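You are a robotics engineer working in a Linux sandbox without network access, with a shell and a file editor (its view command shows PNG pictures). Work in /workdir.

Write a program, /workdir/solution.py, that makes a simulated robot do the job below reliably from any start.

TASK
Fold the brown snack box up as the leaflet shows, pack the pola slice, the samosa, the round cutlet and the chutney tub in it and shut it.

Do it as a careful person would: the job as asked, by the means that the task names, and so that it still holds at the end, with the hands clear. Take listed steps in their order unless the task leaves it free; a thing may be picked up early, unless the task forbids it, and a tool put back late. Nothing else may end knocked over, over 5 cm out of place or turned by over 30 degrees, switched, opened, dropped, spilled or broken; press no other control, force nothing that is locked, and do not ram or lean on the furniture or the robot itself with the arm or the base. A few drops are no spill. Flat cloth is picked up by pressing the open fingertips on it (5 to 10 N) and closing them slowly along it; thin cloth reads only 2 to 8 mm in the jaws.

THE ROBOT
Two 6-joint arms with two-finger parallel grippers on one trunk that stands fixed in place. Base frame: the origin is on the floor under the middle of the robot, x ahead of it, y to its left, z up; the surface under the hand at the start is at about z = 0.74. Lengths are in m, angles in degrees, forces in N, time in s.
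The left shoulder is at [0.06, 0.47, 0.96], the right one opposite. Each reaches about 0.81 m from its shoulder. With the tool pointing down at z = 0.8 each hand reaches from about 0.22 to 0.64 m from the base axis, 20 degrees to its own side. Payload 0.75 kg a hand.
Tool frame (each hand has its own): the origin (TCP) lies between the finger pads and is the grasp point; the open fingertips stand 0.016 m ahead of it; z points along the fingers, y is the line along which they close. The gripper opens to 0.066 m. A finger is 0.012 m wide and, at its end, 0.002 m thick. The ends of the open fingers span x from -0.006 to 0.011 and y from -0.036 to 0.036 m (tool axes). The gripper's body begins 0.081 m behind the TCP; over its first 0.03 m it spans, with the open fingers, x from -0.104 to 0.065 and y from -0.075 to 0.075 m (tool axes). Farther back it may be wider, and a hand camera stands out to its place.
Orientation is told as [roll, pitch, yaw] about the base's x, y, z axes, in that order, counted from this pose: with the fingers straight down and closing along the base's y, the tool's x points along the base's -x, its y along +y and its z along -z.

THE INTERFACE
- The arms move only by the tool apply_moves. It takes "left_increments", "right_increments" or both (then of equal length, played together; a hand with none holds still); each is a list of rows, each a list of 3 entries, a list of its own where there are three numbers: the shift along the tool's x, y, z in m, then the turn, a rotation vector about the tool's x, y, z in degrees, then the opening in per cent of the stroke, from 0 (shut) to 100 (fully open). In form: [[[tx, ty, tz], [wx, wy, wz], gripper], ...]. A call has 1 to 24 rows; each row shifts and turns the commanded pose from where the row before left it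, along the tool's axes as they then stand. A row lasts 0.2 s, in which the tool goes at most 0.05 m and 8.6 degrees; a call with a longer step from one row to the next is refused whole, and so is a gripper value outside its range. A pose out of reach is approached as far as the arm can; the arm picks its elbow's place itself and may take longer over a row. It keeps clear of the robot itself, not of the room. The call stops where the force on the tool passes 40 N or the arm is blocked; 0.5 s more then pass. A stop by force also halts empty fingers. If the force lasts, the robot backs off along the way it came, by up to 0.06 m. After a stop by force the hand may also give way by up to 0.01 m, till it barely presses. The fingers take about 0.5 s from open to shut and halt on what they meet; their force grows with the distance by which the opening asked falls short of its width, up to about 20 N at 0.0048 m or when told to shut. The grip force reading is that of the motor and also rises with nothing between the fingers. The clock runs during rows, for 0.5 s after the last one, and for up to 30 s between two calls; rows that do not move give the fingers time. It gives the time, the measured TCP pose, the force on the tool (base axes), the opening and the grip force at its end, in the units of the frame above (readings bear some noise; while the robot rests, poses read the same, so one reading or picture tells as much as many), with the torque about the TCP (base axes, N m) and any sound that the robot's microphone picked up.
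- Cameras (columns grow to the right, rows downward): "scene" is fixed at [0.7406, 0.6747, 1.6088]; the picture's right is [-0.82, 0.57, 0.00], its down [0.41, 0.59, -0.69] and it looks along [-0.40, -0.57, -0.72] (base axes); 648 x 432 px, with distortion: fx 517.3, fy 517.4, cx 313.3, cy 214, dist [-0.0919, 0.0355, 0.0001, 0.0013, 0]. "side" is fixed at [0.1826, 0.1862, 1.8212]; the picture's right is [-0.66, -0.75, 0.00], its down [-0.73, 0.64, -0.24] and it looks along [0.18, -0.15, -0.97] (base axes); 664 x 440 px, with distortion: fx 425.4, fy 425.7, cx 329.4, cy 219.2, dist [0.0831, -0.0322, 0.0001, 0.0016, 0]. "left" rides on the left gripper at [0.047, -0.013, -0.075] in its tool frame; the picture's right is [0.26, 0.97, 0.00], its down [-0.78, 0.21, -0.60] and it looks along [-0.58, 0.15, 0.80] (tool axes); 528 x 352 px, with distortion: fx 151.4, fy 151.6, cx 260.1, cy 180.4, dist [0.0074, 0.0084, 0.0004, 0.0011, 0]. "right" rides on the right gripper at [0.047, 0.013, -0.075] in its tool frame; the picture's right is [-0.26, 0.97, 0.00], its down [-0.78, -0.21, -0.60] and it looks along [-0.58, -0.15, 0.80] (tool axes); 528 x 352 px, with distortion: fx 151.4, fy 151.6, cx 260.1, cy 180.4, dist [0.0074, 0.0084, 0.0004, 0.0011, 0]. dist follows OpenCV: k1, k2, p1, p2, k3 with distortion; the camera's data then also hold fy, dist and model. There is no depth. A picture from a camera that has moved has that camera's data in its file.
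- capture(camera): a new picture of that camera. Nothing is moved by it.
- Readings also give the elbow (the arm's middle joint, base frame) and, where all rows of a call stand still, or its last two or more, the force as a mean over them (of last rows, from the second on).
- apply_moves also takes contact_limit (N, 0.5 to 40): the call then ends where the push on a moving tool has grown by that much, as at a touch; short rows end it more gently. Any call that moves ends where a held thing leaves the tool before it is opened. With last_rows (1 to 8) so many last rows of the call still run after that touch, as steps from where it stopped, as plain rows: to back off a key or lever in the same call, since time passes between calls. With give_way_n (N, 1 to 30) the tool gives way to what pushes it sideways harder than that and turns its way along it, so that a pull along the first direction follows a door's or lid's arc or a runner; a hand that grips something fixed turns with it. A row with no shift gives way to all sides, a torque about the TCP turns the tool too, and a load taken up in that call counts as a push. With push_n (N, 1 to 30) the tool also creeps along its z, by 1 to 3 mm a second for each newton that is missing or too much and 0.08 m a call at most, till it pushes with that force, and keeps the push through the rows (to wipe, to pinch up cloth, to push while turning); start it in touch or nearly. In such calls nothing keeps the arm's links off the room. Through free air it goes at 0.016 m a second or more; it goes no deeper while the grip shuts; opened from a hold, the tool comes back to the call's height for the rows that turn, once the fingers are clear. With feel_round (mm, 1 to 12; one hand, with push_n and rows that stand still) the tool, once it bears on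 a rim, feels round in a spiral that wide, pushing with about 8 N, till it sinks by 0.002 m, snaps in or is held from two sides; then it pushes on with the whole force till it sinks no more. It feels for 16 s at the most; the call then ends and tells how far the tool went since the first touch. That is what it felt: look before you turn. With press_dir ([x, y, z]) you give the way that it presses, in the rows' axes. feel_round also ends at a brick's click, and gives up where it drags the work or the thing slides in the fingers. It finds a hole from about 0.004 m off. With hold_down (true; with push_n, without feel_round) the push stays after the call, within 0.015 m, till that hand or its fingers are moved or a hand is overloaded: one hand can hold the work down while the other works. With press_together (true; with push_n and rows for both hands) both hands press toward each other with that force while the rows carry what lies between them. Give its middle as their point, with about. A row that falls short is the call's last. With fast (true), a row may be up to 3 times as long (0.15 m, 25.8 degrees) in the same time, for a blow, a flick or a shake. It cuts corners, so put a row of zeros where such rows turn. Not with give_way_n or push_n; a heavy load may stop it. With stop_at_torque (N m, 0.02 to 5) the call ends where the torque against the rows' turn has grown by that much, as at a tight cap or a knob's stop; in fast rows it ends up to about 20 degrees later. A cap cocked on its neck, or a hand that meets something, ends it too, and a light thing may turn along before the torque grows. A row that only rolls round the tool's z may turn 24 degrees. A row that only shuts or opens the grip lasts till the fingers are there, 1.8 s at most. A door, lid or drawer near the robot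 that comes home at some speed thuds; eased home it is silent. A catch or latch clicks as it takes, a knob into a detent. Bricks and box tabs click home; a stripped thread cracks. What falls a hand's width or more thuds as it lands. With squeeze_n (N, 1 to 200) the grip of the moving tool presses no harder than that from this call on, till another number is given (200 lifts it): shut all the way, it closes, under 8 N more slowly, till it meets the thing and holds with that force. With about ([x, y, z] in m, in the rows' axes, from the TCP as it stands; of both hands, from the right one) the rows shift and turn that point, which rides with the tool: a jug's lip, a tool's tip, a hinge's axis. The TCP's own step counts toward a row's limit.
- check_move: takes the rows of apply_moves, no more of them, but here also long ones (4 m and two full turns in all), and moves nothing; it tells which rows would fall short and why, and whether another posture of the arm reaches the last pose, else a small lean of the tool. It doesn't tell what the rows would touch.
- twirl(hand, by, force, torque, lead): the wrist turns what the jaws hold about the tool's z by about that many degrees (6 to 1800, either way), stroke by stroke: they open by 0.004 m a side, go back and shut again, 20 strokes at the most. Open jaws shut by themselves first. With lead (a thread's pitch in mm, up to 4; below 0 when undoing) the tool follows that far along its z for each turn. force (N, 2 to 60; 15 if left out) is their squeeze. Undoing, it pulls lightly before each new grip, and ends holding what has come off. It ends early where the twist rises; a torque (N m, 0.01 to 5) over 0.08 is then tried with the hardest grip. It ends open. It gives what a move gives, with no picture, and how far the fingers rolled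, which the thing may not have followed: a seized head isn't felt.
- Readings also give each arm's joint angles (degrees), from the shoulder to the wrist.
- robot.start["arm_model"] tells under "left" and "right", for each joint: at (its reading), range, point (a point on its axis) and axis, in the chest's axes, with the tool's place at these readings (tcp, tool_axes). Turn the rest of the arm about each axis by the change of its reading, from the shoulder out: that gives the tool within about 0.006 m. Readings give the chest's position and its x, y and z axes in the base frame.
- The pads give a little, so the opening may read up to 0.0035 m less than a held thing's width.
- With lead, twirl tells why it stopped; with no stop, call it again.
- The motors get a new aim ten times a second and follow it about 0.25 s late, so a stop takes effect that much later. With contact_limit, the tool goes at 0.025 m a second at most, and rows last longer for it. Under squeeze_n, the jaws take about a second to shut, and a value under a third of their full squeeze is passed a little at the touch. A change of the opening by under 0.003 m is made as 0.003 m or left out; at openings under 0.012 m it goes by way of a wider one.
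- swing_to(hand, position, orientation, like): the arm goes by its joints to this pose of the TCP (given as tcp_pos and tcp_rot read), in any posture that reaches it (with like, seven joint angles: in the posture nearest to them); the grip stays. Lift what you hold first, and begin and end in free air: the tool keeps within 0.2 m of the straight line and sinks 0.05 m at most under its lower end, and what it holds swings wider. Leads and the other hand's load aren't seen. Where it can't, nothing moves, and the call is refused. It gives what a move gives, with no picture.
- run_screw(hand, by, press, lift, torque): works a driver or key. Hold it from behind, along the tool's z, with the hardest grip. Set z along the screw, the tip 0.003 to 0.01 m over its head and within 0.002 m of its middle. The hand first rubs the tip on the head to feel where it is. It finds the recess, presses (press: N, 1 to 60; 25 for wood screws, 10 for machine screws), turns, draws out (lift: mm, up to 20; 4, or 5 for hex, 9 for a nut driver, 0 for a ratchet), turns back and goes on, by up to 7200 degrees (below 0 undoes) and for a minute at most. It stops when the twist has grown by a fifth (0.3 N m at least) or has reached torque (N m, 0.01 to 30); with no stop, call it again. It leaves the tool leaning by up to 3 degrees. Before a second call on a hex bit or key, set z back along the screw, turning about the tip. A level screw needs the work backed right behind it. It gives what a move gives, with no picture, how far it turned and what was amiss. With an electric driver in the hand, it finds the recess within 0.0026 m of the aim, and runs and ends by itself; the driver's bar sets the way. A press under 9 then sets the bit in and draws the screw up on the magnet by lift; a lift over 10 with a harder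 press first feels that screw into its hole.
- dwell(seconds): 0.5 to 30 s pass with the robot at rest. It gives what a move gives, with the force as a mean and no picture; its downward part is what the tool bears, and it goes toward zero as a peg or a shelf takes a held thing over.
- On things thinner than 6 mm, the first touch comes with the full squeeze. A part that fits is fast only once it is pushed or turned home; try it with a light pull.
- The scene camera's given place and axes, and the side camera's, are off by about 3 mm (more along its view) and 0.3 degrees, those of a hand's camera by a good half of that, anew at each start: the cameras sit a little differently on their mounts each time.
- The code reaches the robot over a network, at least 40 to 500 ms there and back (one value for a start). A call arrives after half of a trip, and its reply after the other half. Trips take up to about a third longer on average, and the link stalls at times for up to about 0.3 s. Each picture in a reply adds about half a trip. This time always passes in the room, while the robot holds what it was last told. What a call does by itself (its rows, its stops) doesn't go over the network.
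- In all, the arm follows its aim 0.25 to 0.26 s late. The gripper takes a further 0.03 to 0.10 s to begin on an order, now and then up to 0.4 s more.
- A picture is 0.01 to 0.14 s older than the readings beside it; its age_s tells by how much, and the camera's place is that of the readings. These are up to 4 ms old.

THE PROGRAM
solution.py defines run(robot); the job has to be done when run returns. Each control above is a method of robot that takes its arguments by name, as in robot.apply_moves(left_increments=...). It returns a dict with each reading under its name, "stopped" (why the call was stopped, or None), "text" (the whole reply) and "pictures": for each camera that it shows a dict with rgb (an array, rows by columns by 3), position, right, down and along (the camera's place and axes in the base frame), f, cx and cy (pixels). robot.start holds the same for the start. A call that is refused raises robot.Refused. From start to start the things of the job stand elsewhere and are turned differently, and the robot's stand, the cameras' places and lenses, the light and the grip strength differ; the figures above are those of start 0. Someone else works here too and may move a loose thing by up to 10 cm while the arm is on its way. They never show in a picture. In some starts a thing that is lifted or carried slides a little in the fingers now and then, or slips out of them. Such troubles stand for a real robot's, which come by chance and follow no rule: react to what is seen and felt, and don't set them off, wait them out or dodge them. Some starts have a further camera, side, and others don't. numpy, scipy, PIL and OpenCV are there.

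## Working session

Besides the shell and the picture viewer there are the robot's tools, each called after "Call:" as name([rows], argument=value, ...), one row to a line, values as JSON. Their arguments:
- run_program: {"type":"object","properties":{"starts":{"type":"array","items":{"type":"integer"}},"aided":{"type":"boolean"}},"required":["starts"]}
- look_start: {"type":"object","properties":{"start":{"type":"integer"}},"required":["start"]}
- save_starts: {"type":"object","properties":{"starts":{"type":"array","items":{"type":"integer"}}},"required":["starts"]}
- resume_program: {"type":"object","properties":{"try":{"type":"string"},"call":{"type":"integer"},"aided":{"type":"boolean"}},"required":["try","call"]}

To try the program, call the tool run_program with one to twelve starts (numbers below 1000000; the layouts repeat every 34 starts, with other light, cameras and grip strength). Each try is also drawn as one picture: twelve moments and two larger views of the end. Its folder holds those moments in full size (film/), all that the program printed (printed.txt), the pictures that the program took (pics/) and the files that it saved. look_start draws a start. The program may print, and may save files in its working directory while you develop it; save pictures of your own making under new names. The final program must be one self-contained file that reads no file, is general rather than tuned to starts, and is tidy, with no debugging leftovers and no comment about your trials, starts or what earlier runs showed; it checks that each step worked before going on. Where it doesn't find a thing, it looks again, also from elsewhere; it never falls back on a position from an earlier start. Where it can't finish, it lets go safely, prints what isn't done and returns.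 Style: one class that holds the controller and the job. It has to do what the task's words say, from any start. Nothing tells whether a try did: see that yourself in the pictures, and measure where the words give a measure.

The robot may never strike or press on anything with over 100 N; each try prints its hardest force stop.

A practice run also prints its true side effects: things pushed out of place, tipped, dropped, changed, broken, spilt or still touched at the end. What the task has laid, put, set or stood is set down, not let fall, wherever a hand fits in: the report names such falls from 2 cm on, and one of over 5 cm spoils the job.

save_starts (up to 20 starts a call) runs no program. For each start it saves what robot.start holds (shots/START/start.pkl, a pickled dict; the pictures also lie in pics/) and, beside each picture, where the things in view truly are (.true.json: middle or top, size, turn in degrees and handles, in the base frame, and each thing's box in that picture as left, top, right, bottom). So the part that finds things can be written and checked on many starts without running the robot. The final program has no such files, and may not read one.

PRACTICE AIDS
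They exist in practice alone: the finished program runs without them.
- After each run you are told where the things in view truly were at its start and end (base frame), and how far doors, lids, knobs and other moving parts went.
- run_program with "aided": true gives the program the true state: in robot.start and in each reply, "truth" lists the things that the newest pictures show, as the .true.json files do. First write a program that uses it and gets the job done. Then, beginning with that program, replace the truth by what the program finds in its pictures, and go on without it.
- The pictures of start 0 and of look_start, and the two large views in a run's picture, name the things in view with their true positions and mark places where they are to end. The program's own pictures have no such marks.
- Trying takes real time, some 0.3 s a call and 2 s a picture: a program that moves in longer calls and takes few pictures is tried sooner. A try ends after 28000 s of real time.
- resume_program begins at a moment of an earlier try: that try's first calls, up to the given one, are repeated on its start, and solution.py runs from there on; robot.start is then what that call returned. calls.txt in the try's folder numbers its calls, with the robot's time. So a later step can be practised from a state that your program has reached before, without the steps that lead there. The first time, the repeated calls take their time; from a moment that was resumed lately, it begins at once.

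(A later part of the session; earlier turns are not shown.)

```bash
cd /workdir && cat src/d_control.py
```

```text
# ---------------------------------------------------------------- the job

OTHER = dict(left='right', right='left')
PARKED = dict(left=np.array([0.3, 0.6, 1.0]), right=np.array([0.3, -0.45, 1.0]))
SET = 0.575             # the share of a fold that a crease keeps
LOCKED = dict({name: 89.6 for name in CREASES if 'side' in name or 'front' in name}, top=78.5, inner=100.5)
HALF_ROLLED = [dict(front=wall, top=min(0.6 * fold, 52), inner=max(0.4 * fold, fold - 52))
               for wall in range(20, 70, 4) for fold in range(28, 133, 8)]
ROLLED = [dict(front=wall, top=76, inner=102) for wall in (85, 89)]
LID_FOLDS = [dict(back=back, lid=lid) for back in range(7, 90, 8) for lid in np.arange(-2, 183 - back, 2.5) if lid < 110]
SPOTS = [(0.039, 0.041), (0.028, 0.03), (-0.041, 0.041), (0.041, -0.04), (-0.04, -0.04), (-0.05, 0.03), (0.03, -0.05),
         (-0.05, -0.05), (0, 0.045), (0.045, 0), (0, -0.045), (-0.045, 0), (0, 0)]

# For each stage: the least x of the box's middle, how far that must be from the table's edge, the range of its y, how
# far before it the table must be free, and points of the box with the hand that works there and its longest reach.
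STAGES = {
    'blank': (0.35, 0.05, (0.0, 0.24), 0, [('left', 0.0965, 0, 0.55)]),
    'sides': (0.4, 0.105, (0.0, 0.28), 0, [('left', 0.0965, -0.145, 0.575)]),
    'lifting': (0.365, 0.06, (0.0, 0.2), 0.2, [('right', 0, -0.1, 0.56), ('left', 0, 0.04, 0.58)]),
    'front': (0.365, 0.06, (0.0, 0.2), 0.16, [('right', 0, -0.1, 0.555), ('left', 0, 0.04, 0.58)]),
    'lid': (0.387, 0.1, (0.05, 0.2), 0, [('left', 0.11, 0.25, 0.54), ('right', 0, -0.01, 0.66)]),
    'packing': (0.375, 0.06, (0.02, 0.2), 0.125, [('right', 0.04, 0.04, 0.665), ('left', 0, 0.02, 0.6)]),
}


class Failure(Exception):
    """A step that could not be done."""


class BoxPacker:
    PARTS = dict(left=slice(BOX_SIZE, BOX_SIZE + 18), right=slice(BOX_SIZE + 18, BOX_SIZE + 36),
                 scene=slice(BOX_SIZE + 36, BOX_SIZE + 42), side=slice(BOX_SIZE + 42, BOX_SIZE + 48))

    def __init__(self, robot):
        self.robot = robot
        self.arms = {hand: make_arm(robot.start, hand) for hand in HANDS}
        self.fixed = {name: np.zeros(6) for name in ('scene', 'side') if name in robot.start['pictures']}
        self.doubt = np.diag(np.r_[np.zeros(BOX_SIZE), ARM_DOUBT, ARM_DOUBT, ([0.004] * 3 + [0.005] * 3) * 2] ** 2)
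        self.box = self.table_edge = self.room = self.trouble = None
        self.unsure = {}            # crease -> the folds that it may have by now
        self.packed = {}            # food -> its outline in the box's frame
        self.clicks, self.fallen = 0, False
        self.note(robot.start)
        for arm in self.arms.values():
            arm.aim = arm.q

    # ------------------------------------------------------------ moving

    def note(self, reply):
        self.reading = reply
        self.clicks += sum(line.count('click') for line in reply['text'].splitlines() if line.startswith('heard'))
        for hand, arm in self.arms.items():
            arm.q, _ = inverse(arm, np.array(reply[hand + '_tcp_pos']), from_rpy(reply[hand + '_tcp_rot']),
                               np.radians(reply[hand + '_joint angles'])[JOINTS])

    def pose(self, hand):
        """Where the tool is."""
        return true_pose(self.arms[hand], self.arms[hand].q)

    def aimed(self, hand):
        """Where the tool was last sent."""
        return true_pose(self.arms[hand], self.arms[hand].aim)

    def sync(self, hand):
        """Make the robot's commanded pose known again; the hand must be in free air."""
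        arm = self.arms[hand]
        p, R, _, _ = forward(arm, arm.q - give(arm, arm.q, np.zeros(6)))
        angles = Rotation.from_matrix(R @ DOWN).as_euler('xyz', degrees=True)
        self.note(self.robot.swing_to(hand=hand, position=p.tolist(), orientation=angles.tolist(),
                                      like=self.reading[hand + '_joint angles']))
        arm.command, arm.aim, arm.heading, arm.trim, arm.load = (p, R), arm.q, np.zeros(6), np.zeros(6), np.zeros(6)
        arm.adrift = False

    def rows_to(self, hand, q, opening, load):
        """Rows that bring the joints to q, with their friction and their give made up for."""
        arm = self.arms[hand]
        arm.heading = np.clip(arm.heading + (q - arm.aim) / np.radians(0.06), -1, 1)
        arm.aim, arm.opening, arm.load = q, opening, load
        p, R, _, _ = forward(arm, q - give(arm, q, load) + LAG * arm.heading + arm.trim)
        here, facing = arm.command
        twist = rotvec(facing.T @ R)
        count = int(max(np.linalg.norm(p - here) / 0.048, np.degrees(np.linalg.norm(twist)) / 8.4)) + 1
        arm.command = p, R
        return [[((facing @ spin(twist * i / count)).T @ (p - here) / count).tolist(),
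                 np.degrees(twist / count).tolist(), float(np.clip(100 * opening / STROKE, 0, 100))]
                for i in range(count)]

    def play(self, hand, rows, **options):
        for first in range(0, len(rows), 24):
            self.note(self.robot.apply_moves(**{hand + '_increments': rows[first:first + 24]}, **options))
            if self.reading['stopped'] or 'out of reach' in self.reading['text']:
                self.drop_commands()
                raise Failure(f'the {hand} arm was stopped')

    def drop_commands(self):
        """After a stop the robot goes on from where the tools are."""
        for hand, arm in self.arms.items():
            arm.command, arm.adrift, arm.opening = forward(arm, arm.q)[:2], True, self.reading[hand + '_opening']
            arm.aim, arm.heading, arm.trim, arm.load = arm.q, np.zeros(6), np.zeros(6), np.zeros(6)

    def path_rows(self, hand, stops, speed=0.15, rate=35):
        """Rows along straight lines through stops: dicts of p, R, opening and load, each kept if left out."""
        arm, rows = self.arms[hand], []
        before = dict(vars(arm))
        for stop in stops:
            (here, facing), load = self.aimed(hand), arm.load
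            p, R = stop.get('p', here), stop.get('R', facing)
            twist = rotvec(R @ facing.T)
            count = int(max(np.linalg.norm(p - here) / speed, np.degrees(np.linalg.norm(twist)) / rate) / 0.2) + 1
            count = max(count, stop.get('rows', 1))
            for t in np.arange(1, count + 1) / count:
                q, miss = joints_for(arm, here + t * (p - here), spin(t * twist) @ facing, arm.aim)
                if miss > 0.004:
                    vars(arm).update(before)
                    raise Failure(f'the {hand} arm cannot reach {np.round(p, 3)}')
                rows += self.rows_to(hand, q, stop.get('opening', arm.opening),
                                     load + t * (stop.get('load', load) - load))
        return rows

    def follow(self, hand, stops, speed=0.15, rate=35, **options):
        self.play(hand, self.path_rows(hand, stops, speed, rate), **options)

    def keep_on(self, hand, stop, via=(), speed=0.05, **options):
        """Go to a stop in touch with the card, also if that slips in the jaws, which ends the effort of both hands."""
        other = OTHER[hand]
        before = {each: dict(zip('pR', self.aimed(each)), load=arm.load, opening=arm.opening, rows=1 if via else 2)
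                  for each, arm in self.arms.items()}
        for tries_left in range(5, -1, -1):
            try:
                return self.follow(hand, [*via, {**before[hand], **stop}], speed, **options)
            except Failure:
                if not (tries_left and 'left the tool' in str(self.reading['stopped'])):
                    raise
            if before[other]['load'].any():
                self.sync(other)
                self.follow(other, [before[other]])
            self.sync(hand)
            via = via and [dict(load=before[hand]['load'], rows=2)]

    def headroom(self, p, least):
        """The height at which a tool over p is clear of the card and of all else that lies on the table."""
        if self.box is None:
            return TABLE + least
        card = card_points(self.box)
        off = np.maximum(np.linalg.norm(card[:, :2] - p[:2], axis=1) - 0.08, 0)
        return max(TABLE + least, (card[:, 2] - off).max() + 0.033)

    def above(self, hand, p, R, least):
        """The point over p that has headroom, drawn toward the shoulder as far as the reach demands."""
        arm = self.arms[hand]
        high = np.r_[p[:2], max(p[2], self.headroom(p, least))]
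        for _ in range(12):
            if high[0] < 0.3 or posture(arm, high, R, 12) is not None:
                break
            high = high + 0.005 * unit((arm.points[1] - high) * [1, 1, 0])
        return high

    def travel(self, hand, p, R, opening=None, least=0.085, level=False):
        """Go to a pose by the joints, over the top of everything; level keeps a load flat."""
        arm = self.arms[hand]
        goal = posture(arm, self.above(hand, p, R, least), R, 8)
        if goal is None:
            raise Failure(f'the {hand} arm cannot reach {np.round(p, 3)}')
        if not self.arms[OTHER[hand]].load.any() and abs(p[1]) < 0.4:
            self.park(OTHER[hand])
        here, facing = self.aimed(hand)
        rows = self.path_rows(hand, [dict(p=self.above(hand, here, facing, least), load=np.zeros(6))])
        if arm.adrift:
            self.play(hand, rows)
            self.sync(hand)
            rows = []
        start, arm.trim = arm.aim, np.zeros(6)
        count = int(np.degrees(abs(goal - start) / [4.5, 5, 6, 7, 7, 8]).max()) + 1
        for t in np.arange(1, count + 1) / count:
            q = start + t * (goal - start)
            point, axes = true_pose(arm, q)
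            point[2] = max(point[2], self.headroom(point, least))
            upright = spin(np.cross(axes @ unit(facing[2] + t * (R[2] - facing[2])), Z)) @ axes
            for wish in [upright] * level + [axes]:
                raised, miss = joints_for(arm, point, wish, q)
                if miss < 0.01:
                    q = raised
                    break
            rows += self.rows_to(hand, q, arm.opening if opening is None else opening, np.zeros(6))
        self.play(hand, rows)
        if np.linalg.norm(self.aimed(hand)[0] - p) > 0.001:
            self.follow(hand, [dict(p=p, R=R)])

    def park(self, hand):
        """Take a hand out of the other one's way and out of the cameras' sight of the box."""
        if np.linalg.norm(self.pose(hand)[0] - PARKED[hand]) > 0.03:
            self.travel(hand, PARKED[hand], DOWN, STROKE, 0.12)

    def settle(self, hand, within=0.0012, tries=4):
        """In free air, work off what the joints still miss of their aim."""
        arm = self.arms[hand]
        for _ in range(tries):
            miss = arm.aim - arm.q
            if np.linalg.norm(self.pose(hand)[0] - self.aimed(hand)[0]) < within and abs(miss).max() < 0.008:
                break
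            off = abs(miss) > np.radians(0.06)
            onward = off & (miss * arm.heading > 0)
            arm.trim = arm.trim + miss * np.where(onward, 1, 0.3 * off)
            arm.heading = np.where(off & ~onward, np.sign(miss), arm.heading)
            self.play(hand, self.rows_to(hand, arm.aim, arm.opening, arm.load))

    def give_in(self, hand):
        """In touch, accept the tool's place as it is, so that only the load asked for acts on it."""
        arm = self.arms[hand]
        off = np.r_[self.pose(hand)[0] - self.aimed(hand)[0], 0, 0, 0]
        arm.trim = arm.trim + np.linalg.solve(forward(arm, arm.q)[2], off)

    def style(self, hand, poses, leans=(0, 10, -10, 20, -20, 30, -30)):
        """The way round and the lean in which the arm goes most easily through poses(flip, lean), or None."""
        arm, costs = self.arms[hand], {}
        for lean in leans:
            if costs and abs(lean) > min(costs.values()):
                break
            for flip in (1, -1):
                path = poses(flip, lean)
                joints = track(arm, path)
                if joints is not None:
                    q = np.degrees(joints)
                    low = min((pose['p'] + HAND @ pose['R'].T)[:, 2].min() for pose in path) - TABLE
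                    costs[flip, lean] = (abs(lean) + 2 * max(0, 35 - q[:, 2].min()) + 2 * max(0, 22 - abs(q[:, 4]).min())
                                         + 500 * max(0, 0.04 - low) + 0.03 * abs(q[0, 5] - np.degrees(arm.aim[5]))
                                         + 0.02 * abs(q[:, 5]).max())
        return min(costs, key=costs.get, default=None)

    def let_go(self, hand, opening, rise=0.03):
        """Ease the grip, stop pressing, open the jaws and draw back along the fingers."""
        eased = min(opening, max(self.reading[hand + '_opening'] + 0.005, 0.012))
        p, R = self.aimed(hand)
        self.follow(hand, [dict(opening=eased, rows=3), dict(load=np.zeros(6)), dict(p=p - 0.004 * R[:, 2]),
                           dict(opening=opening, rows=2), dict(p=p - rise * R[:, 2])], speed=0.08, squeeze_n=200)

    def withdraw(self):
        """Let go of whatever the hands hold or press, and park them."""
        for hand in HANDS:
            for _ in range(3):
                try:
                    if np.linalg.norm(self.pose(hand)[0] - PARKED[hand]) > 0.03:
                        self.let_go(hand, min(STROKE, self.reading[hand + '_opening'] + 0.012), 0.025)
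                        self.arms[hand].laden = False
                        self.park(hand)
                    break
                except (Failure, self.robot.Refused):
                    self.drop_commands()

    # ------------------------------------------------------------ looking

    def view(self, camera, picture=None):
        """A picture from where its camera is believed to be, and how that place follows from the errors."""
        picture = picture or self.robot.capture(camera=camera)['pictures'][camera]
        follows = np.zeros((6, len(self.doubt)))
        if camera in self.fixed:
            view = make_view(picture)
            follows[:, self.PARTS[camera]] = np.eye(6)
            return dict(moved_view(view, view['position'], self.fixed[camera]), follows=follows)
        arm = self.arms[camera]
        view = make_view(picture, arm.mount, self.reading[camera + '_opening'], arm.laden)
        q, _ = inverse(arm, *view['tool'], arm.q)
        p, R = true_pose(arm, q)
        lever = R @ (arm.mount[0] + arm.error[12:15])
        stand, mount = np.eye(6), np.kron(np.eye(2), R)
        stand[:3, 3:], mount[:3, 3:] = -cross_matrix(p - arm.points[1]), cross_matrix(lever) @ R
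        follows[:, self.PARTS[camera]] = np.hstack([forward(arm, q + arm.error[:6])[2], stand, mount])
        return dict(view, position=p + lever, axes=arm.mount[1] @ (R @ spin(arm.error[15:])).T, tool=(p, R),
                    follows=follows)

    def fit(self, views, box, shift, twist, reaches, unsure=()):
        """One fit of the box, from a guess that may be off by shift (m) and twist (degrees)."""
        worked = {name for folds in self.unsure.values() for name in folds[0]}
        creases = [(4 if name in worked else 1.2) * (abs(box[name]) > 0.5 and name not in unsure) for name in CREASES]
        loose = np.r_[shift, shift, 0, 0, 0, np.radians([twist] + creases), np.zeros(len(self.doubt) - BOX_SIZE)]
        doubt = self.doubt + np.diag(loose ** 2)
        follows = np.vstack([np.eye(BOX_SIZE, len(doubt))] + [view['follows'] for view in views])
        jitter = np.concatenate([[1e-6] * BOX_SIZE] + [[0.0002] * 3 + [0.0003] * 3 if view['tool'] is None
                                                       else [0.0007] * 3 + [0.003] * 3 for view in views])
        prior = follows @ doubt @ follows.T + np.diag(jitter ** 2)
        state, posterior, support = fit_box(box, views, prior, reaches, unsure)
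        gain = np.linalg.solve(prior, follows @ doubt).T
        change = gain @ state
        found, visible = np.sum(list(support.values()), 0)
        seen = [moved_view(view, pivot(view), motion) for view, motion in zip(views, state[BOX_SIZE:].reshape(-1, 6))]
        return SimpleNamespace(box=moved_box(box, change), change=change, support=support, views=seen, found=found,
                               doubt=doubt - gain @ (prior - posterior) @ gain.T, share=found / max(visible, 60))

    def accept(self, fit):
        self.box, self.doubt = fit.box, (fit.doubt + fit.doubt.T) / 2
        self.doubt[6:BOX_SIZE] = self.doubt[:, 6:BOX_SIZE] = 0
        for hand, arm in self.arms.items():
            arm.error = arm.error + fit.change[self.PARTS[hand]]
        for name in self.fixed:
            self.fixed[name] = self.fixed[name] + fit.change[self.PARTS[name]]

    def look(self, *cameras, lost=False):
        """Find the box anew and measure the creases that have been worked on; returns how far it had moved."""
        views, before = [self.view(camera) for camera in cameras], self.box
        fit = self.fit(views, before, 0.006, 2, (16, 12, 8, 5, 3, 3), self.unsure)
        if lost or fit.share < 0.6:
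            views += [self.view(camera) for camera in self.fixed if camera not in cameras]
            guesses = [before] + [search_box(some, before, before['p'] - 0.15, before['p'] + 0.15,
                                             yaw_of(before['R']) + np.arange(-40, 41, 4))
                                  for some in (views, views[-len(self.fixed):])]
            fit = max((self.fit(views, guess, 0.012, 4, (20, 16, 12, 8, 5, 3, 3), self.unsure) for guess in guesses),
                      key=lambda fit: fit.share)
        self.check(fit)
        share = fit.share
        if self.unsure:
            box = dict(fit.box)
            for name in sorted(self.unsure, key=CREASES.index):
                box.update(max(self.unsure[name], key=lambda folds: fold_score(fit.views, dict(box, **folds), name)))
            fit = self.fit(views, box, 0.004, 1.5, (5, 3, 3))
        if max(share, fit.share) < 0.45:
            raise Failure('the box is not to be made out')
        self.accept(fit)
        self.unsure = {}
        return np.linalg.norm(self.box['p'] - before['p']) + 0.1 * np.linalg.norm(rotvec(self.box['R'] @ before['R'].T))

    def may_be(self, name, low, high, step=3):
        """Have the next look measure a crease between these angles."""
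        self.unsure[name] = [{name: angle} for angle in np.arange(low, high + 1, step)]

    def approach(self, hand, pose, opening=STROKE):
        """Hover at a pose and look from there; what was planned holds only if the box is still about where it was."""
        self.travel(hand, pose['p'], pose['R'], opening)
        if self.look(hand) > 0.025:
            raise Failure('the box has moved')

    def view_from(self, hand, point, height, yaw=0, roll=0):
        """Go over a point to look at it, with the tool leaning and drawn toward the shoulder as far as it must."""
        outward = unit((point - self.arms[hand].points[1]) * [1, 1, 0])
        heading = turn(outward, roll) @ turn(Z, np.degrees(np.arctan2(outward[1], outward[0])) + yaw) @ DOWN
        for lean, short in [(lean, 0) for lean in (0, 10, 20, 30)] + [(35, 0.02 * n) for n in range(12)]:
            R = turn(np.cross(outward, Z), lean) @ heading
            p = point - short * outward - height * R[:, 2]
            p[2] = max(p[2], self.headroom(p, 0.085))
            if posture(self.arms[hand], p, R, 25) is not None:
                break
        self.travel(hand, p, R, STROKE)

    def at(self, *point):
        """A point of the box's frame (m, z from the table) in the base frame."""
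        return self.box['p'] + self.box['R'] @ (np.array(point) - CARD / 2 * Z)

    # ------------------------------------------------------------ the work place

    def survey(self):
        """Find the blank, learn from it how the arms truly stand, and map the table."""
        for hand in HANDS:
            self.sync(hand)
            self.park(hand)
        views = [self.view(camera) for camera in self.fixed]
        self.find_blank(views)
        for hand, middle in (('right', -0.13), ('left', 0.02)):
            for height, yaw, roll in ((0.16, 0, 0), (0.12, -65, 15), (0.12, 60, -15), (0.1, -25, -5)):
                self.view_from(hand, self.at(0, middle, 0), height, yaw, roll)
                picture, doubt = self.robot.capture(camera=hand)['pictures'][hand], self.doubt
                self.accept(self.fit([self.view(hand, picture)], self.box, 0, 0, (25, 25, 25, 16, 16, 12, 8, 5, 3)))
                self.doubt = doubt
                fit = self.fit([self.view(hand, picture)], self.box, 0, 0, (8, 5, 3, 3))
                self.check(fit)
                if fit.share < 0.4:
                    raise Failure('the blank is not to be made out')
                self.accept(fit)
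                views += fit.views
        self.table_edge, self.room = map_table(views, self.box)

    def find_blank(self, views):
        for _ in range(2):
            guess = search_box(views, flat_box(0, 0, 0), (0.2, -0.3), (0.75, 0.5), range(-180, 180, 4))
            fit = self.fit(views, guess, 0.01, 3, (8, 8, 5, 3, 3))
            self.check(fit)
            if fit.share > 0.5:
                return self.accept(fit)
            self.view_from('left', np.array([0.4, 0.15, TABLE]), 0.28)
            views = [self.view(camera) for camera in ('left', *self.fixed)]
        raise Failure('the blank is not to be seen')

    def place_box(self, stage, exactly=False):
        """Slide the box, unless it already lies well, to where the hands reach the points of a stage of the work."""
        nearest, support, span, free, reaches = STAGES[stage]
        outline = np.r_[(card_points(self.box)[::4] - self.box['p']) @ self.box['R'], [(-0.02, -free, 0), (0.02, -free, 0)]]
        flat = max(self.box['near side'], self.box['far side']) < 60
        slack = (0.045 if flat else 0.015) / (4 if exactly or 'reach' in str(self.trouble) else 1)

        def cost(places, yaw):
            points, R = places[:, None] + outline @ turn(Z, yaw).T, turn(Z, yaw)[:2, :2]
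            crowded = 0.02 - self.room(points) - np.minimum(points[..., 2] - TABLE, 0.02) * (points[..., 1] < places[:, 1:2])
            terms = [10 * crowded.max(1), 3 * (nearest - places[:, 0]), 5 * (self.table_edge + support - places[:, 0]),
                     span[0] - places[:, 1], places[:, 1] - span[1]]
            terms += [np.linalg.norm(places[:, :2] + R @ [x, y] - self.arms[hand].points[1, :2], axis=1) - most
                      for hand, x, y, most in reaches]
            return np.maximum(terms, 0).sum(0)

        for _ in range(4):
            here, yaw = self.box['p'], yaw_of(self.box['R'])
            places = np.array([(x, y, here[2]) for x in np.arange(0.3, 0.56, 0.005) for y in np.arange(-0.06, 0.36, 0.005)])
            costs = cost(places, yaw * flat)
            snug = np.max([cost(places + step, yaw * flat) for step in (0.01 * X, -0.01 * X, 0.012 * Y, -0.012 * Y)], 0)
            best = np.argmin(costs + 0.3 * snug + 0.01 * np.linalg.norm(places - here, axis=1))
            if (flat or abs(yaw) < 7) and cost(here[None], yaw)[0] < costs[best] + slack:
                return
            self.trace('left', f'place {stage} {I(places[best][:2] * 1000)} {costs[best]:.3f} now {cost(here[None], yaw)[0]:.3f}')
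            self.lift_off('left')
            (self.drag_blank if flat else self.shift_box)(places[best])

    def drag_blank(self, place):
        """Wipe the flat blank toward a place with the fingertips, which it follows by a little over half."""
        def pose(share, flip, lean, up=0.0, force=0.0):
            point = self.at(0, y, CARD + up) + (share / 0.6 - 1 / 3) * shift
            return pressing(tip_at(point, jaws_across(crease_frame(self.box, 'back'), 0, flip, lean)), point, -force * Z)

        shift = (place - self.box['p']) * min(1, 0.11 / np.linalg.norm(place - self.box['p']))
        for y in (0.03, 0.12, 0.22):
            style = self.style('left', lambda *style: [pose(0, *style, 0.07), pose(0, *style), pose(1, *style)], (0, 15, -15))
            if style:
                break
        else:
            raise Failure('the blank is out of reach')
        self.approach('left', pose(0, *style, 0.07))
        self.follow('left', [pose(0, *style, 0.008)], speed=0.08)
        self.follow('left', [pose(0, *style), dict(pose(0, *style, force=11), rows=3), pose(1, *style, force=11)], speed=0.05)
        self.lift_off('left')
        self.box['p'] = self.box['p'] + shift
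        self.look('left', lost=True)

    def shift_box(self, place):
        """Take a standing wall by its faces and slide the box to another place, square to the table."""
        def grip(share, flip, lean, height=0.022):
            box = dict(self.box, p=self.box['p'] + share * (place - self.box['p']),
                       R=turn(Z, (1 - share) * yaw_of(self.box['R'])))
            crease = crease_frame(box, name, along)
            out = -0.003 if name == 'front' else 0.008 / np.tan(np.radians(box[name]))
            return tip_at(in_plane(crease, out, height), jaws_across(crease, 0, flip, lean))

        for hand, name, along in (('left', 'near side', 0), ('left', 'far side', 0), ('left', 'far side', -0.06),
                                  ('left', 'near side', 0.06), ('right', 'front', 0), ('right', 'near side', -0.05)):
            style = self.box[name] >= 60 and self.style(hand, lambda *style: [
                grip(0, *style, 0.07), grip(0, *style), grip(0.5, *style), grip(1, *style), grip(1, *style, 0.07)],
                (0, 10, -10, 20, -20))
            if style:
                break
        else:
            raise Failure('no wall of the box is within reach')
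        self.approach(hand, grip(0, *style, 0.07), 0.05)
        self.follow(hand, [grip(0, *style, 0.055), grip(0, *style), dict(opening=0, rows=4)], speed=0.08, squeeze_n=12)
        self.trace(hand, f'grip {name} {along} {style}')
        if self.reading[hand + '_opening'] > 0.001:
            self.follow(hand, [grip(share, *style) for share in (0.25, 0.5, 0.75, 1)] + [dict(rows=2)], speed=0.08, rate=15)
            self.box.update(p=place, R=np.eye(3))
        self.let_go(hand, 0.04, 0.05)
        self.look(hand)
```

```bash
cd /workdir && cat build.py lab.py fresh.sh res.sh sum.sh show.sh ob.sh
```

```text
import ast,glob,re,sys
src=''.join(open(f).read() for f in sorted(glob.glob('/workdir/src/[a-h]_*.py')))
drop=set()
for n in ast.walk(ast.parse(src)):
    if isinstance(n,ast.Expr) and isinstance(n.value,ast.Call) and isinstance(n.value.func,ast.Attribute) and n.value.func.attr in('trace','check','dump'):
        drop|=set(range(n.lineno,n.end_lineno+1))
out=''.join(l for i,l in enumerate(src.splitlines(True),1) if i not in drop)
compile(out,'s','exec')
assert not re.search(r'\bI\(|getattr\(self',out)
open(sys.argv[1] if len(sys.argv)>1 else '/workdir/solution.py','w').write(out)
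print(len(out.splitlines()),'lines; longest',max(map(len,out.splitlines())))
import os,sys,pickle,glob,time,traceback
exec(compile(''.join(open(f).read() for f in sorted(glob.glob('/workdir/src/[a-y]_*.py'))),'ALL','exec'))
np.set_printoptions(precision=4,suppress=True,linewidth=220)
TN={'front':'front wall','top':'wall top','inner':'inner wall','back':'back wall','lid':'lid','tuck':'lid flap','near side':'left side','far side':'right side','near front ear':'left front ear','far front ear':'right front ear','near back ear':'left back ear','far back ear':'right back ear','near wing':'left lid wing','far wing':'right lid wing'}
def I(v): return ','.join(str(int(round(x))) for x in v)
def short(k): return ''.join(w[0] for w in k.split()) if ' ' in k else k
def draw(view,box,scale=1):
    im=cv2.resize(view['rgb'].clip(0,255).astype('u1')[...,::-1],None,fx=scale,fy=scale,interpolation=cv2.INTER_CUBIC)
    r=visible_rims(view,panel_frames(box))
    if len(r['index']):
        off,cl=find_edges(view,r,3)
        for p,b,o,c in zip(r['pixel'],r['bare'],off,cl):
            col=((0,255,0) if b else (255,255,0)) if c>.3 and abs(o)<1.6 else (0,0,255)
            cv2.circle(im,tuple(np.round(((p+.5)*scale-.5)*16).astype(int)),int(14*scale**.5),col,-1,cv2.LINE_AA,4)
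    cs,_=cv2.findContours(cv2.resize(view['hidden'],None,fx=scale,fy=scale).astype('u1'),0,2); cv2.drawContours(im,cs,-1,(255,0,255),1)
    return im
class Spy:
    def __init__(s,robot):
        s.r=robot; s.start=robot.start; s.Refused=robot.Refused; s.T={}; s.n=0; s.up(robot.start); s.pics=[]
    def up(s,r):
        for t in r.get('truth') or []: s.T[t['name'].replace('brown snack box','').strip()]=t
    def __getattr__(s,k):
        def f(**kw):
            r=getattr(s.r,k)(**kw); s.up(r); s.n+=1
            if k=='capture': s.pics.append((kw['camera'],r['pictures'][kw['camera']]))
            if r.get('stopped') or 'out of reach' in r['text']: print('   !!',s.n,k,str(r.get('stopped'))[:(260 if 'held' in str(r.get('stopped')) else 90)],[l[20:260] for l in r['text'].split('\n') if 'reach' in l])
            snd=[l for l in r['text'].split('\n') if 'heard' in l]
            if snd: print('   ~~',s.n,snd)
            return r
        return f
class Lab(BoxPacker):
    def __init__(s,robot,run=None,n=0):
        sys.stdout=open('out.txt','w',buffering=1); s.spy=s.robot=Spy(robot); s.k=0; s.done=0; s.last={}; s.t0=time.time()
        if run: s.load(run,n)
        else: super().__init__(s.spy)
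    def tbox(s,box=None):
        T=s.spy.T; b=dict(box or s.box or flat_box(0,0,0))
        if '' in T: b['p']=np.array(T['']['centre'][:2]+[.7415]); b['R']=turn(Z,T['']['yaw'])
        for k,n in TN.items():
            if n in T: b[k]=T[n]['now']
        return b
    def ang(s):
        T=s.spy.T
        if '' not in T: return ''
        b=T['']; now={short(k):T[n]['now'] for k,n in TN.items() if n in T}; now['T']=np.array(b['centre'][:2]+[b['yaw']/1e3])*1e3; now['tilt']=b['tilt']
        ch=[k for k in now if np.max(abs(now[k]-s.last.get(k,0)))>.9]; s.last.update({k:now[k] for k in ch})
        return ' '.join(f"{k}={I(np.atleast_1d(now[k]))}" for k in ch)
    def trace(s,h,tag=''):
        if s.box is None: return print(tag)
        r=s.reading; p,R=s.pose(h); a,A=s.aimed(h); Rb=s.box['R']
        print(f"{s.spy.n:3d} {tag} {h[0]}",I(Rb.T@(p-s.at(0,0,0))*1e3),'e',I(Rb.T@(p-a)*1e3),'F',I(Rb.T@r[h+'_wrist_force']),'o',round(r[h+'_opening']*1e3,1),s.ang())
        if 'TROUBLE' in tag and 'stopped' not in tag: print('   ',' < '.join(f.name for f in traceback.extract_tb(sys.exc_info()[2])[::-1][:4]))
    show=trace
    def check(s,fit):
        if fit.share<.6: print(f'   weak {fit.found:.0f} {fit.share:.2f} views {len(fit.views)}'); [cv2.imwrite(f'weak{s.spy.n:04d}_{i}.jpg',draw(v,fit.box,1.5)) for i,v in enumerate(fit.views)]
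    def accept(s,fit):
        old=s.box or fit.box; super().accept(fit); b=s.box; t=s.tbox()
        if s.room is None or not hasattr(s,'bias'): s.bias=b['p']-t['p']
        bad=(np.linalg.norm((b['p']-t['p']-s.bias)[:2])>.0045 or any(abs(b[k]-t[k])>6 for k in s.unsure) or fit.share<.55) and '' in s.spy.T
        print(f"{s.spy.n:3d} {'BADFIT' if bad else 'FIT'} {fit.found:.0f} {fit.share:.2f} d",I((b['p']-t['p']-s.bias)[:2]*1e3),round(yaw_of(b['R'])-yaw_of(t['R']),1),' '.join(f"{short(k)}={b[k]:.0f}/{t[k]:.0f}"+'!'*int(abs(b[k]-t[k])>5) for k in CREASES if k in s.unsure or (abs(b[k]-t[k])>9 and '' in s.spy.T) or abs(b[k]-old[k])>4))
        for i,v in enumerate(fit.views): cv2.imwrite(f'fit{s.spy.n:04d}_{i}.jpg',draw(v,b,1.5))
    def look(s,*c,**k):
        st=s.state(); s.spy.pics=[]
        try: return super().look(*c,**k)
        finally: pickle.dump((st,{k:v for k,v in s.reading.items() if k!='pictures'},c,s.spy.pics,s.tbox()),open(f'look{s.spy.n:04d}.pkl','wb'))
    def state(s):
        d={k:v for k,v in s.__dict__.items() if k not in('robot','spy','reading','room','t0')}
        if s.room is not None: d['room_']=[c.cell_contents for c in s.room.__closure__]
        return pickle.dumps(dict(d,TT=s.spy.T))
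    def setstate(s,b):
        s.fallen=False; s.__dict__.update(pickle.loads(b)); s.room=None
        if hasattr(s,'room_'):
            low,room,step=s.room_; s.room=lambda points: sample(room,(points[...,:2]-low)/step)
    def dump(s):
        open(f'state{s.spy.n}.pkl','wb').write(s.state()); print('dump',s.spy.n,'step',s.done,f'real {time.time()-s.t0:.0f}s')
    def load(s,run,n):
        s.setstate(open(glob.glob(f'/workdir/runs/{run}*/state{n}.pkl')[0],'rb').read()); s.spy.T=s.TT; s.spy.up(s.spy.start); c=s.clicks; s.note(s.spy.start); s.clicks=c; s.spy.n=n
    def go(s,upto=99,tries=3):
        steps=s.steps()
        while s.done<min(upto,len(steps)):
            print('==',steps[s.done][0])
            if not s.attempt(steps[s.done][1],tries): print('GAVE UP'); break
            s.done+=1; s.dump()
        if s.done==len(steps): s.withdraw(); print('DONE')
def which(robot):
    t=robot.start['time']; best=[]
    for f in sorted(glob.glob('/workdir/runs/*/state*.pkl'))[::-1]:
        d,n=f.split('/')[-2],int(f.split('state')[-1][:-4])
        try: l=[x for x in open(f'/workdir/runs/{d}/calls.txt') if x.startswith(f'{n} ')]
        except OSError: continue
        if l: best.append((abs(float(l[0].split()[1])-t),d,n))
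    e,d,n=min(best,key=lambda b:b[0]); assert e<.8,(e,d,n,t)
    return d,n
#!/bin/bash
cat > /workdir/solution.py <<EOT
import sys; sys.path.insert(0,'/workdir')
from lab import *
def run(robot):
    Lab(robot).go($1,${2:-3})
EOT
#!/bin/bash
# usage: res.sh upto tries  -> solution.py resumes from a dump
cat > /workdir/solution.py <<EOT
import sys; sys.path.insert(0,'/workdir')
from lab import *
def run(robot):
    s=Lab(robot,*which(robot)); s.go($1,${2:-3})
EOT
#!/bin/bash
# usage: sum.sh RUN
for r in runs/$1_*; do echo "## $r $(grep -c FIT $r/out.txt) fits, $(grep -c BADFIT $r/out.txt) bad, $(grep -c weak $r/out.txt) weak, $(grep -c '!!' $r/out.txt) stops; $(grep dump $r/out.txt | tail -1) $(grep -E 'GAVE|DONE' $r/out.txt)"; grep -E "TROUBLE|Error|^ +[a-z_<>]+ <" $r/out.txt | sed 's/Failure//; s/) l .*/)/' | cut -c1-110 | head -12; grep "home" $r/out.txt | tail -1 | sed 's/.* o / home o /' | cut -c1-60; done
#!/bin/bash
awk -v a=$2 -v b=$3 '($1+0>=a && $1+0<=b) || (($1=="!!"||$1=="~~") && $2>=a && $2<=b)' runs/$1/out.txt | sed 's/apply_moves stopped in//; s/the commanded.*//' | cut -c1-${4:-115}
#!/bin/bash
# usage: ob.sh N [keep-regex] [from] [max lines]
for r in $(ls -d runs/* | tail -$1); do echo "#### $r"; sed -n "/${3:-.}/,\$p" $r/out.txt | grep -E "==|TROUBLE|BADFIT|!!|~~|GAVE|DONE|dump|Error|${2:-zzz}" | cut -c1-150 | head -${4:-60}; tail -3 $r/printed.txt; done
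```

```bash
cd /workdir && for r in runs/12[4-8]_*; do if grep -q "packing the pola" $r/out.txt; then echo "## $r"; sed -n '/packing the pola/,/packing the samosa/p' $r/out.txt | grep -E "grip r|!!|TROUBLE|set r|~~" | sed 's/apply_moves stopped in//; s/; the commanded.*//' | cut -c1-170; fi; done 2>/dev/null | head -150
```

```text
## runs/124_start1
715 TROUBLE Failure('the pola slice has moved') l -85,564,263 e 1,-1,3 F 2,0,0 o 65.9 
740 grip r -18,-283,34 e 1,4,5 F -1,-1,10 o 41.0 
757 set r -166,-448,34 e 3,-2,8 F -2,-2,16 o 38.5 back=31 fbe=89 T=426,219,13
759 TROUBLE Failure('the box has moved') l -35,398,263 e -1,-1,3 F 1,-1,0 o 65.9 
799 TROUBLE Failure('the pola slice is not to be seen') l -82,563,263 e 0,-2,3 F 2,1,1 o 65.9 T=387,35,1
831 TROUBLE Failure('the pola slice is not to be seen') l -81,564,263 e 0,-2,3 F 1,0,0 o 65.9 
863 TROUBLE Failure('the pola slice is not to be seen') l -81,564,263 e 0,-2,3 F 0,0,0 o 65.9 
## runs/124_start21
715 grip r -63,-280,26 e -1,-1,-3 F 0,0,2 o 34.9 
723 set r 38,21,18 e 0,0,-1 F -5,-6,1 o 34.9 
## runs/124_start31
691 grip r 292,-292,34 e 2,2,3 F -4,0,2 o 38.0 
   !! 693  row 8 (right hand): the held thing left the tool
694 TROUBLE Failure('the right arm was stopped') l -81,566,262 e 0,0,0 F 1,0,0 o 66.1 
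720 grip r 232,-208,35 e 3,0,5 F -5,-3,2 o 42.3 
732 set r 59,37,49 e 20,6,27 F 4,-1,11 o 42.7 back=34 T=291,77,1 tilt=48
## runs/124_start33
739 grip r 294,-327,29 e -1,0,0 F -4,-1,2 o 34.6 
749 set r 38,21,23 e 0,0,2 F -4,-5,4 o 34.4 
## runs/124_start4
673 grip r -7,-216,28 e 0,-1,0 F -1,0,3 o 37.3 
680 set r 40,24,21 e 2,2,1 F -2,-3,1 o 37.3 
## runs/124_start8
705 grip r 151,-234,28 e 4,0,0 F -4,-2,1 o 37.7 
718 set r 32,38,27 e 1,5,8 F -2,-3,1 o 37.7 T=385,64,-1
## runs/126_start1
819 TROUBLE Failure('the pola slice stood on its edge') l -81,564,263 e 0,-2,3 F 1,2,0 o 65.9 
839 TROUBLE Failure('the pola slice stood on its edge') l -80,564,263 e 0,-3,3 F 1,1,0 o 65.9 
883 TROUBLE Failure('the pola slice is not to be seen') l -81,563,263 e 0,-3,3 F 0,0,0 o 65.9 
927 TROUBLE Failure('the pola slice is not to be seen') l -81,563,263 e 0,-3,3 F 0,0,0 o 65.9 
971 TROUBLE Failure('the pola slice is not to be seen') l -82,563,263 e 0,-3,3 F -1,0,-1 o 65.9 
## runs/127_start10
637 grip r 172,-254,26 e 1,1,-2 F -1,1,2 o 31.9 
648 set r 42,37,26 e 0,3,6 F -4,-5,2 o 31.9 
## runs/127_start11
755 grip r -75,-306,27 e -1,0,-1 F -1,-1,2 o 35.2 
   !! 757  row 4 (right hand): the held thing left the tool
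758 TROUBLE Failure('the right arm was stopped') l -87,566,261 e 0,0,0 F 1,1,0 o 66.0 
782 grip r -73,-297,26 e -1,0,-2 F -2,-1,1 o 34.3 
794 set r 39,30,25 e 1,2,6 F -5,-7,1 o 34.3 
## runs/127_start12
726 grip r -64,-262,26 e 0,-1,-2 F 1,3,3 o 31.6 
738 set r 40,29,22 e 2,1,2 F -5,-6,1 o 31.6 
## runs/127_start14
720 grip r 170,-250,27 e 0,1,-1 F 1,0,3 o 33.0 
731 set r 43,34,22 e 1,0,2 F -6,-7,1 o 33.3 
## runs/127_start15
744 grip r 172,-245,27 e -2,1,-1 F 1,0,3 o 32.4 
753 set r 45,35,21 e 3,1,1 F -6,-6,1 o 32.4 
## runs/127_start18
714 grip r 166,-315,30 e 3,1,2 F 1,2,-1 o 32.2 
724 set r 38,32,23 e 2,0,4 F -6,-8,4 o 32.2 
## runs/127_start19
711 grip r -27,-287,27 e 0,1,-1 F 0,-2,2 o 32.8 
723 set r 38,31,25 e 0,3,5 F -5,-7,1 o 32.8 
## runs/127_start20
790 grip r -39,-254,26 e -2,-1,-2 F -1,-2,1 o 34.5 
802 set r 39,30,24 e 1,2,4 F -5,-7,1 o 34.5 
## runs/127_start22
831 grip r 163,-244,25 e 0,0,-3 F 1,0,2 o 34.4 
842 set r 43,34,20 e 1,0,0 F -4,-7,2 o 34.4 
## runs/128_start23
726 grip r -56,-224,28 e -1,-1,0 F -1,0,5 o 33.7 
   !! 728  row 4 (right hand): the held thing left the tool
729 TROUBLE Failure('the right arm was stopped') l -83,566,259 e 0,0,0 F 2,1,1 o 66.0 
753 grip r -55,-213,28 e -3,2,0 F -2,-2,5 o 32.8 
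765 set r 40,31,26 e 2,3,6 F -3,-3,2 o 32.8 
## runs/128_start24
713 grip r -41,-244,26 e 1,-2,-2 F 0,0,3 o 31.8 
722 set r 39,30,20 e 1,2,1 F -4,-4,1 o 31.5 
## runs/128_start26
757 grip r 172,-247,25 e -2,1,-3 F -1,0,3 o 34.1 
   !! 759  row 4 (right hand): the held thing left the tool
760 TROUBLE Failure('the right arm was stopped') l -80,564,262 e 0,0,0 F 1,0,0 o 66.0 
789 grip r 175,-264,25 e 0,-1,-3 F 2,0,3 o 35.0 
   !! 791  row 4 (right hand): the held thing left the tool
792 TROUBLE Failure('the right arm was stopped') l -76,564,263 e 0,0,0 F 0,1,1 o 66.0 
821 grip r 176,-278,26 e -2,-1,-3 F -4,-1,2 o 34.1 
832 set r 39,28,22 e 1,0,2 F -2,-2,0 o 33.9 
## runs/128_start27
747 grip r -13,-258,26 e -2,-1,-2 F 0,0,4 o 31.8 
758 set r 40,29,24 e 1,1,4 F -6,-6,0 o 31.8 
## runs/128_start28
702 grip r 165,-247,27 e -2,2,-1 F -3,-2,1 o 32.7 
713 set r 44,36,27 e 2,2,7 F -5,-7,0 o 32.7 
## runs/128_start30
694 grip r 168,-251,28 e 0,0,-1 F 1,0,3 o 32.0 
708 set r 165,-255,29 e -1,0,2 F 1,0,2 o 32.0 
710 TROUBLE Failure('the box has moved') l -84,560,262 e -4,0,2 F 0,0,0 o 66.0 
737 grip r 172,-255,25 e 3,0,-2 F -1,0,2 o 33.5 
   !! 739  row 4 (right hand): the held thing left the tool
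740 TROUBLE Failure('the right arm was stopped') l -83,558,262 e 0,0,0 F 1,-1,0 o 66.0 
770 grip r 168,-262,28 e 3,1,1 F -1,1,3 o 32.0 
783 set r 38,39,23 e 2,1,4 F -4,-7,1 o 32.2 
## runs/128_start31
678 grip r 292,-286,30 e 2,1,-1 F 3,0,6 o 32.4 
689 set r 33,32,30 e 1,2,9 F -5,-7,1 o 32.2 
## runs/128_start32
793 grip r 167,-219,26 e -1,0,-2 F 1,1,2 o 33.1 
   !! 795  row 7 (right hand): the held thing left the tool
796 TROUBLE Failure('the right arm was stopped') l -87,552,260 e 0,0,0 F 1,1,0 o 66.0 
825 grip r 157,-224,26 e -2,0,-1 F 1,0,0 o 36.4 
   !! 827  row 4 (right hand): the held thing left the tool
828 TROUBLE Failure('the right arm was stopped') l -85,552,261 e 0,0,0 F 0,0,1 o 66.0 
855 grip r 155,-237,29 e 2,2,2 F -4,-1,2 o 34.2 
   !! 857  row 4 (right hand): the held thing left the tool
858 TROUBLE Failure('the right arm was stopped') l -85,551,261 e 0,0,0 F 0,0,0 o 66.0 
885 grip r 154,-250,29 e 4,-2,2 F 2,0,0 o 34.6 
897 set r 37,40,23 e 1,2,4 F -2,-3,1 o 34.6 
## runs/128_start6
723 grip r 206,-389,25 e -2,0,-3 F -2,0,1 o 36.0 
   !! 725  row 4 (right hand): the held thing left the tool
726 TROUBLE Failure('the right arm was stopped') l -85,565,259 e 0,0,0 F 1,1,1 o 66.0 
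751 grip r 206,-386,26 e -2,0,-2 F -3,-1,2 o 30.9 
763 set r 36,32,21 e 1,0,1 F -4,-4,1 o 30.6 
```

```bash
cd /workdir && grep -n dump runs/128_start29/out.txt; ./show.sh 128_start29 425 535 125
```

```text
19:dump 25 step 1 real 74s
133:dump 269 step 2 real 614s
163:dump 329 step 3 real 811s
201:dump 407 step 4 real 983s
232:dump 472 step 5 real 1157s
426 under (-1, 0) 8 r 3,-186,28 e 0,-1,-1 F 4,3,-3 o 66.1 
428 lifted r 4,-66,104 e 1,-2,1 F -4,-7,3 o 66.1 front=64 top=14 inner=64
429 off r 4,-144,136 e 1,-3,-1 F 0,0,-2 o 66.1 front=32 top=1 inner=34
432 BADFIT 247 0.66 d -2,1 0.1 front=47/32! inner=13/34!
432 place front 405,75 0.008 now 0.037 l -1,50,16 e 0,2,-2 F -4,3,29 o 40.3 
439 FIT 285 0.74 d -3,0 -0.0 front=41/32! inner=11/34!
440 grip near side 0 (-1, 0) l -97,1,35 e 0,4,-4 F 0,0,2 o 2.1 ns=90 T=403,111,0
443 FIT 105 0.74 d -3,2 -0.4 inner=10/34!
448 FIT 283 0.71 d -2,1 -0.4 front=41/32! inner=11/34!
450 hold l 2,48,16 e 2,2,-2 F 1,2,25 o 40.3 ns=85 T=413,72,1
454 FIT 252 0.66 d -2,1 -0.3 front=44/32! inner=12/34!
459 around (-1, 0) r 4,-128,55 e 1,0,0 F -3,-3,1 o 66.1 
460 clamp r 5,-145,41 e 2,-1,-1 F 2,2,0 o 4.6 front=40 inner=21
461 lower 0.17 r 5,-146,40 e 2,-2,-3 F -1,2,2 o 4.6 front=36 top=12 inner=23 T=412,72,1
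462 lower 0.33 r 5,-144,43 e 2,0,-1 F -2,4,3 o 4.6 front=38 top=18
463 lower 0.50 r 5,-144,41 e 2,0,-1 F -2,4,2 o 4.9 front=34 top=31
464 lower 0.67 r 5,-144,38 e 2,0,-2 F -1,3,3 o 5.3 front=28 top=46 inner=22
465 lower 0.83 r 5,-147,32 e 2,-2,-4 F -1,2,4 o 2.8 front=17 top=63 inner=21
466 lower 1.00 r 4,-146,27 e 1,-2,-3 F -2,1,5 o 3.2 front=11 top=71 inner=27
467 dwell r 4,-146,27 e 1,-2,-3 F -2,-1,5 o 3.5 
469 off r 4,-128,111 e 1,-3,-1 F 1,0,-4 o 66.1 front=30 top=39
472 FIT 290 0.81 d -2,1 -0.4 front=27/30 top=56/39! inner=12/27!
475 FIT 67 0.86 d -1,3 -0.9 top=55/39! inner=11/27!
481 roll 54 r 5,-179,51 e 2,-1,0 F -4,-3,0 o 53.9 inner=29
482 roll 54 r 5,-170,57 e 2,-2,-1 F -3,-4,1 o 53.9 front=39 inner=32
483 roll 54 r 4,-158,62 e 1,-1,0 F -4,-5,1 o 53.9 front=48 top=43 inner=34
484 roll 54 r 4,-145,63 e 1,1,0 F -2,-5,2 o 53.9 front=53 top=48 inner=39
485 roll 54 r 3,-134,62 e 0,1,-1 F -2,-4,2 o 53.9 front=56 top=52 inner=42
486 roll 54 r 2,-123,58 e -1,0,-2 F -2,-4,2 o 53.9 top=59 inner=48
487 roll 33 r 2,-100,62 e -1,0,1 F -3,-6,3 o 33.3 front=88 top=45 inner=40 fs=87 nfe=90 ffe=89
488 roll 33 r 2,-97,56 e -1,-1,-4 F -2,-4,5 o 32.9 front=89 top=59 inner=49 nfe=94 ffe=91
489 roll 32 r 2,-96,56 e -1,-2,-2 F -3,-4,6 o 32.9 top=61 inner=54
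490 roll 30 r 2,-92,54 e -1,0,-2 F -2,-5,5 o 30.1 top=66 inner=56 ns=86 ffe=92
491 roll 25 r 1,-91,53 e -2,0,1 F -6,-10,7 o 26.2 front=91 top=67 inner=62 ffe=93
492 roll 35 r -1,-93,55 e -4,1,-5 F 3,0,-3 o 34.3 top=58 inner=50 fs=88 ffe=91
493 roll 45 r -1,-85,58 e -4,2,-2 F -5,-9,2 o 45.5 top=53 inner=46 ns=85
494 roll 45 r -1,-85,53 e -4,0,-5 F -4,-7,3 o 45.1 top=60 inner=52 ffe=90
495 roll 43 r -1,-84,50 e -4,0,-4 F -5,-6,3 o 42.0 top=63 inner=58
496 roll 41 r 0,-83,46 e -3,1,-3 F 1,1,5 o 42.0 top=65 inner=59 ns=86
497 roll 35 r 1,-86,43 e -2,-2,0 F -2,-4,8 o 35.7 top=70 inner=63 ffe=93
   !! 498  row 2 (right hand): the held thing left the tool; 
502 roll 32 r 1,-88,40 e -2,-2,1 F 2,1,7 o 30.1 top=72 inner=70 ns=88
503 roll 27 r 2,-88,40 e -1,0,4 F 2,-3,4 o 28.3 inner=72 T=412,73,1
   !! 504  row 2 (right hand): the held thing left the tool; 
508 pinch r 2,-92,38 e -1,5,3 F -5,-3,0 o 24.1 front=88 inner=87 nfe=89 ffe=90 T=413,74,1
509 pinch r 2,-95,39 e -1,1,4 F -6,-8,3 o 9.5 front=90 top=69 inner=111
510 pinch r 3,-98,40 e 0,-1,4 F 3,4,4 o 8.0 top=60 inner=120
511 seat r 3,-95,39 e 0,1,3 F -6,-9,8 o 9.5 top=71 inner=110
512 bear 6 r 3,-95,39 e 0,2,3 F -1,-3,13 o 9.5 fs=88
513 bear 11 r 3,-95,39 e 0,2,3 F -4,-8,14 o 9.5 
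514 bear 15 r 3,-95,39 e 0,2,3 F -6,-9,19 o 9.5 
516 off r 3,-98,92 e 0,-1,-4 F 0,1,-3 o 65.5 front=52 top=42 inner=65 ns=85 nfe=88 ffe=88
519 FIT 265 0.81 d -2,1 -0.1 front=51/52 top=54/42! inner=50/65!
520 TROUBLE Failure('the tabs of the front wall have not clicked') l -1,92,90 e 0,-2,-4 F 4,-2,-2 o 40.3 T=414,73,1
526 FIT 267 0.79 d -3,1 -0.1 front=51/52 top=53/42! inner=49/65!
530 FIT 317 0.83 d -3,1 -0.1 front=50/52 top=53/42! inner=50/65!
533 FIT 74 0.62 d -3,2 -0.2 top=54/42! inner=51/65!
535 hold l 2,47,16 e 2,0,-2 F -3,1,25 o 40.3 
```

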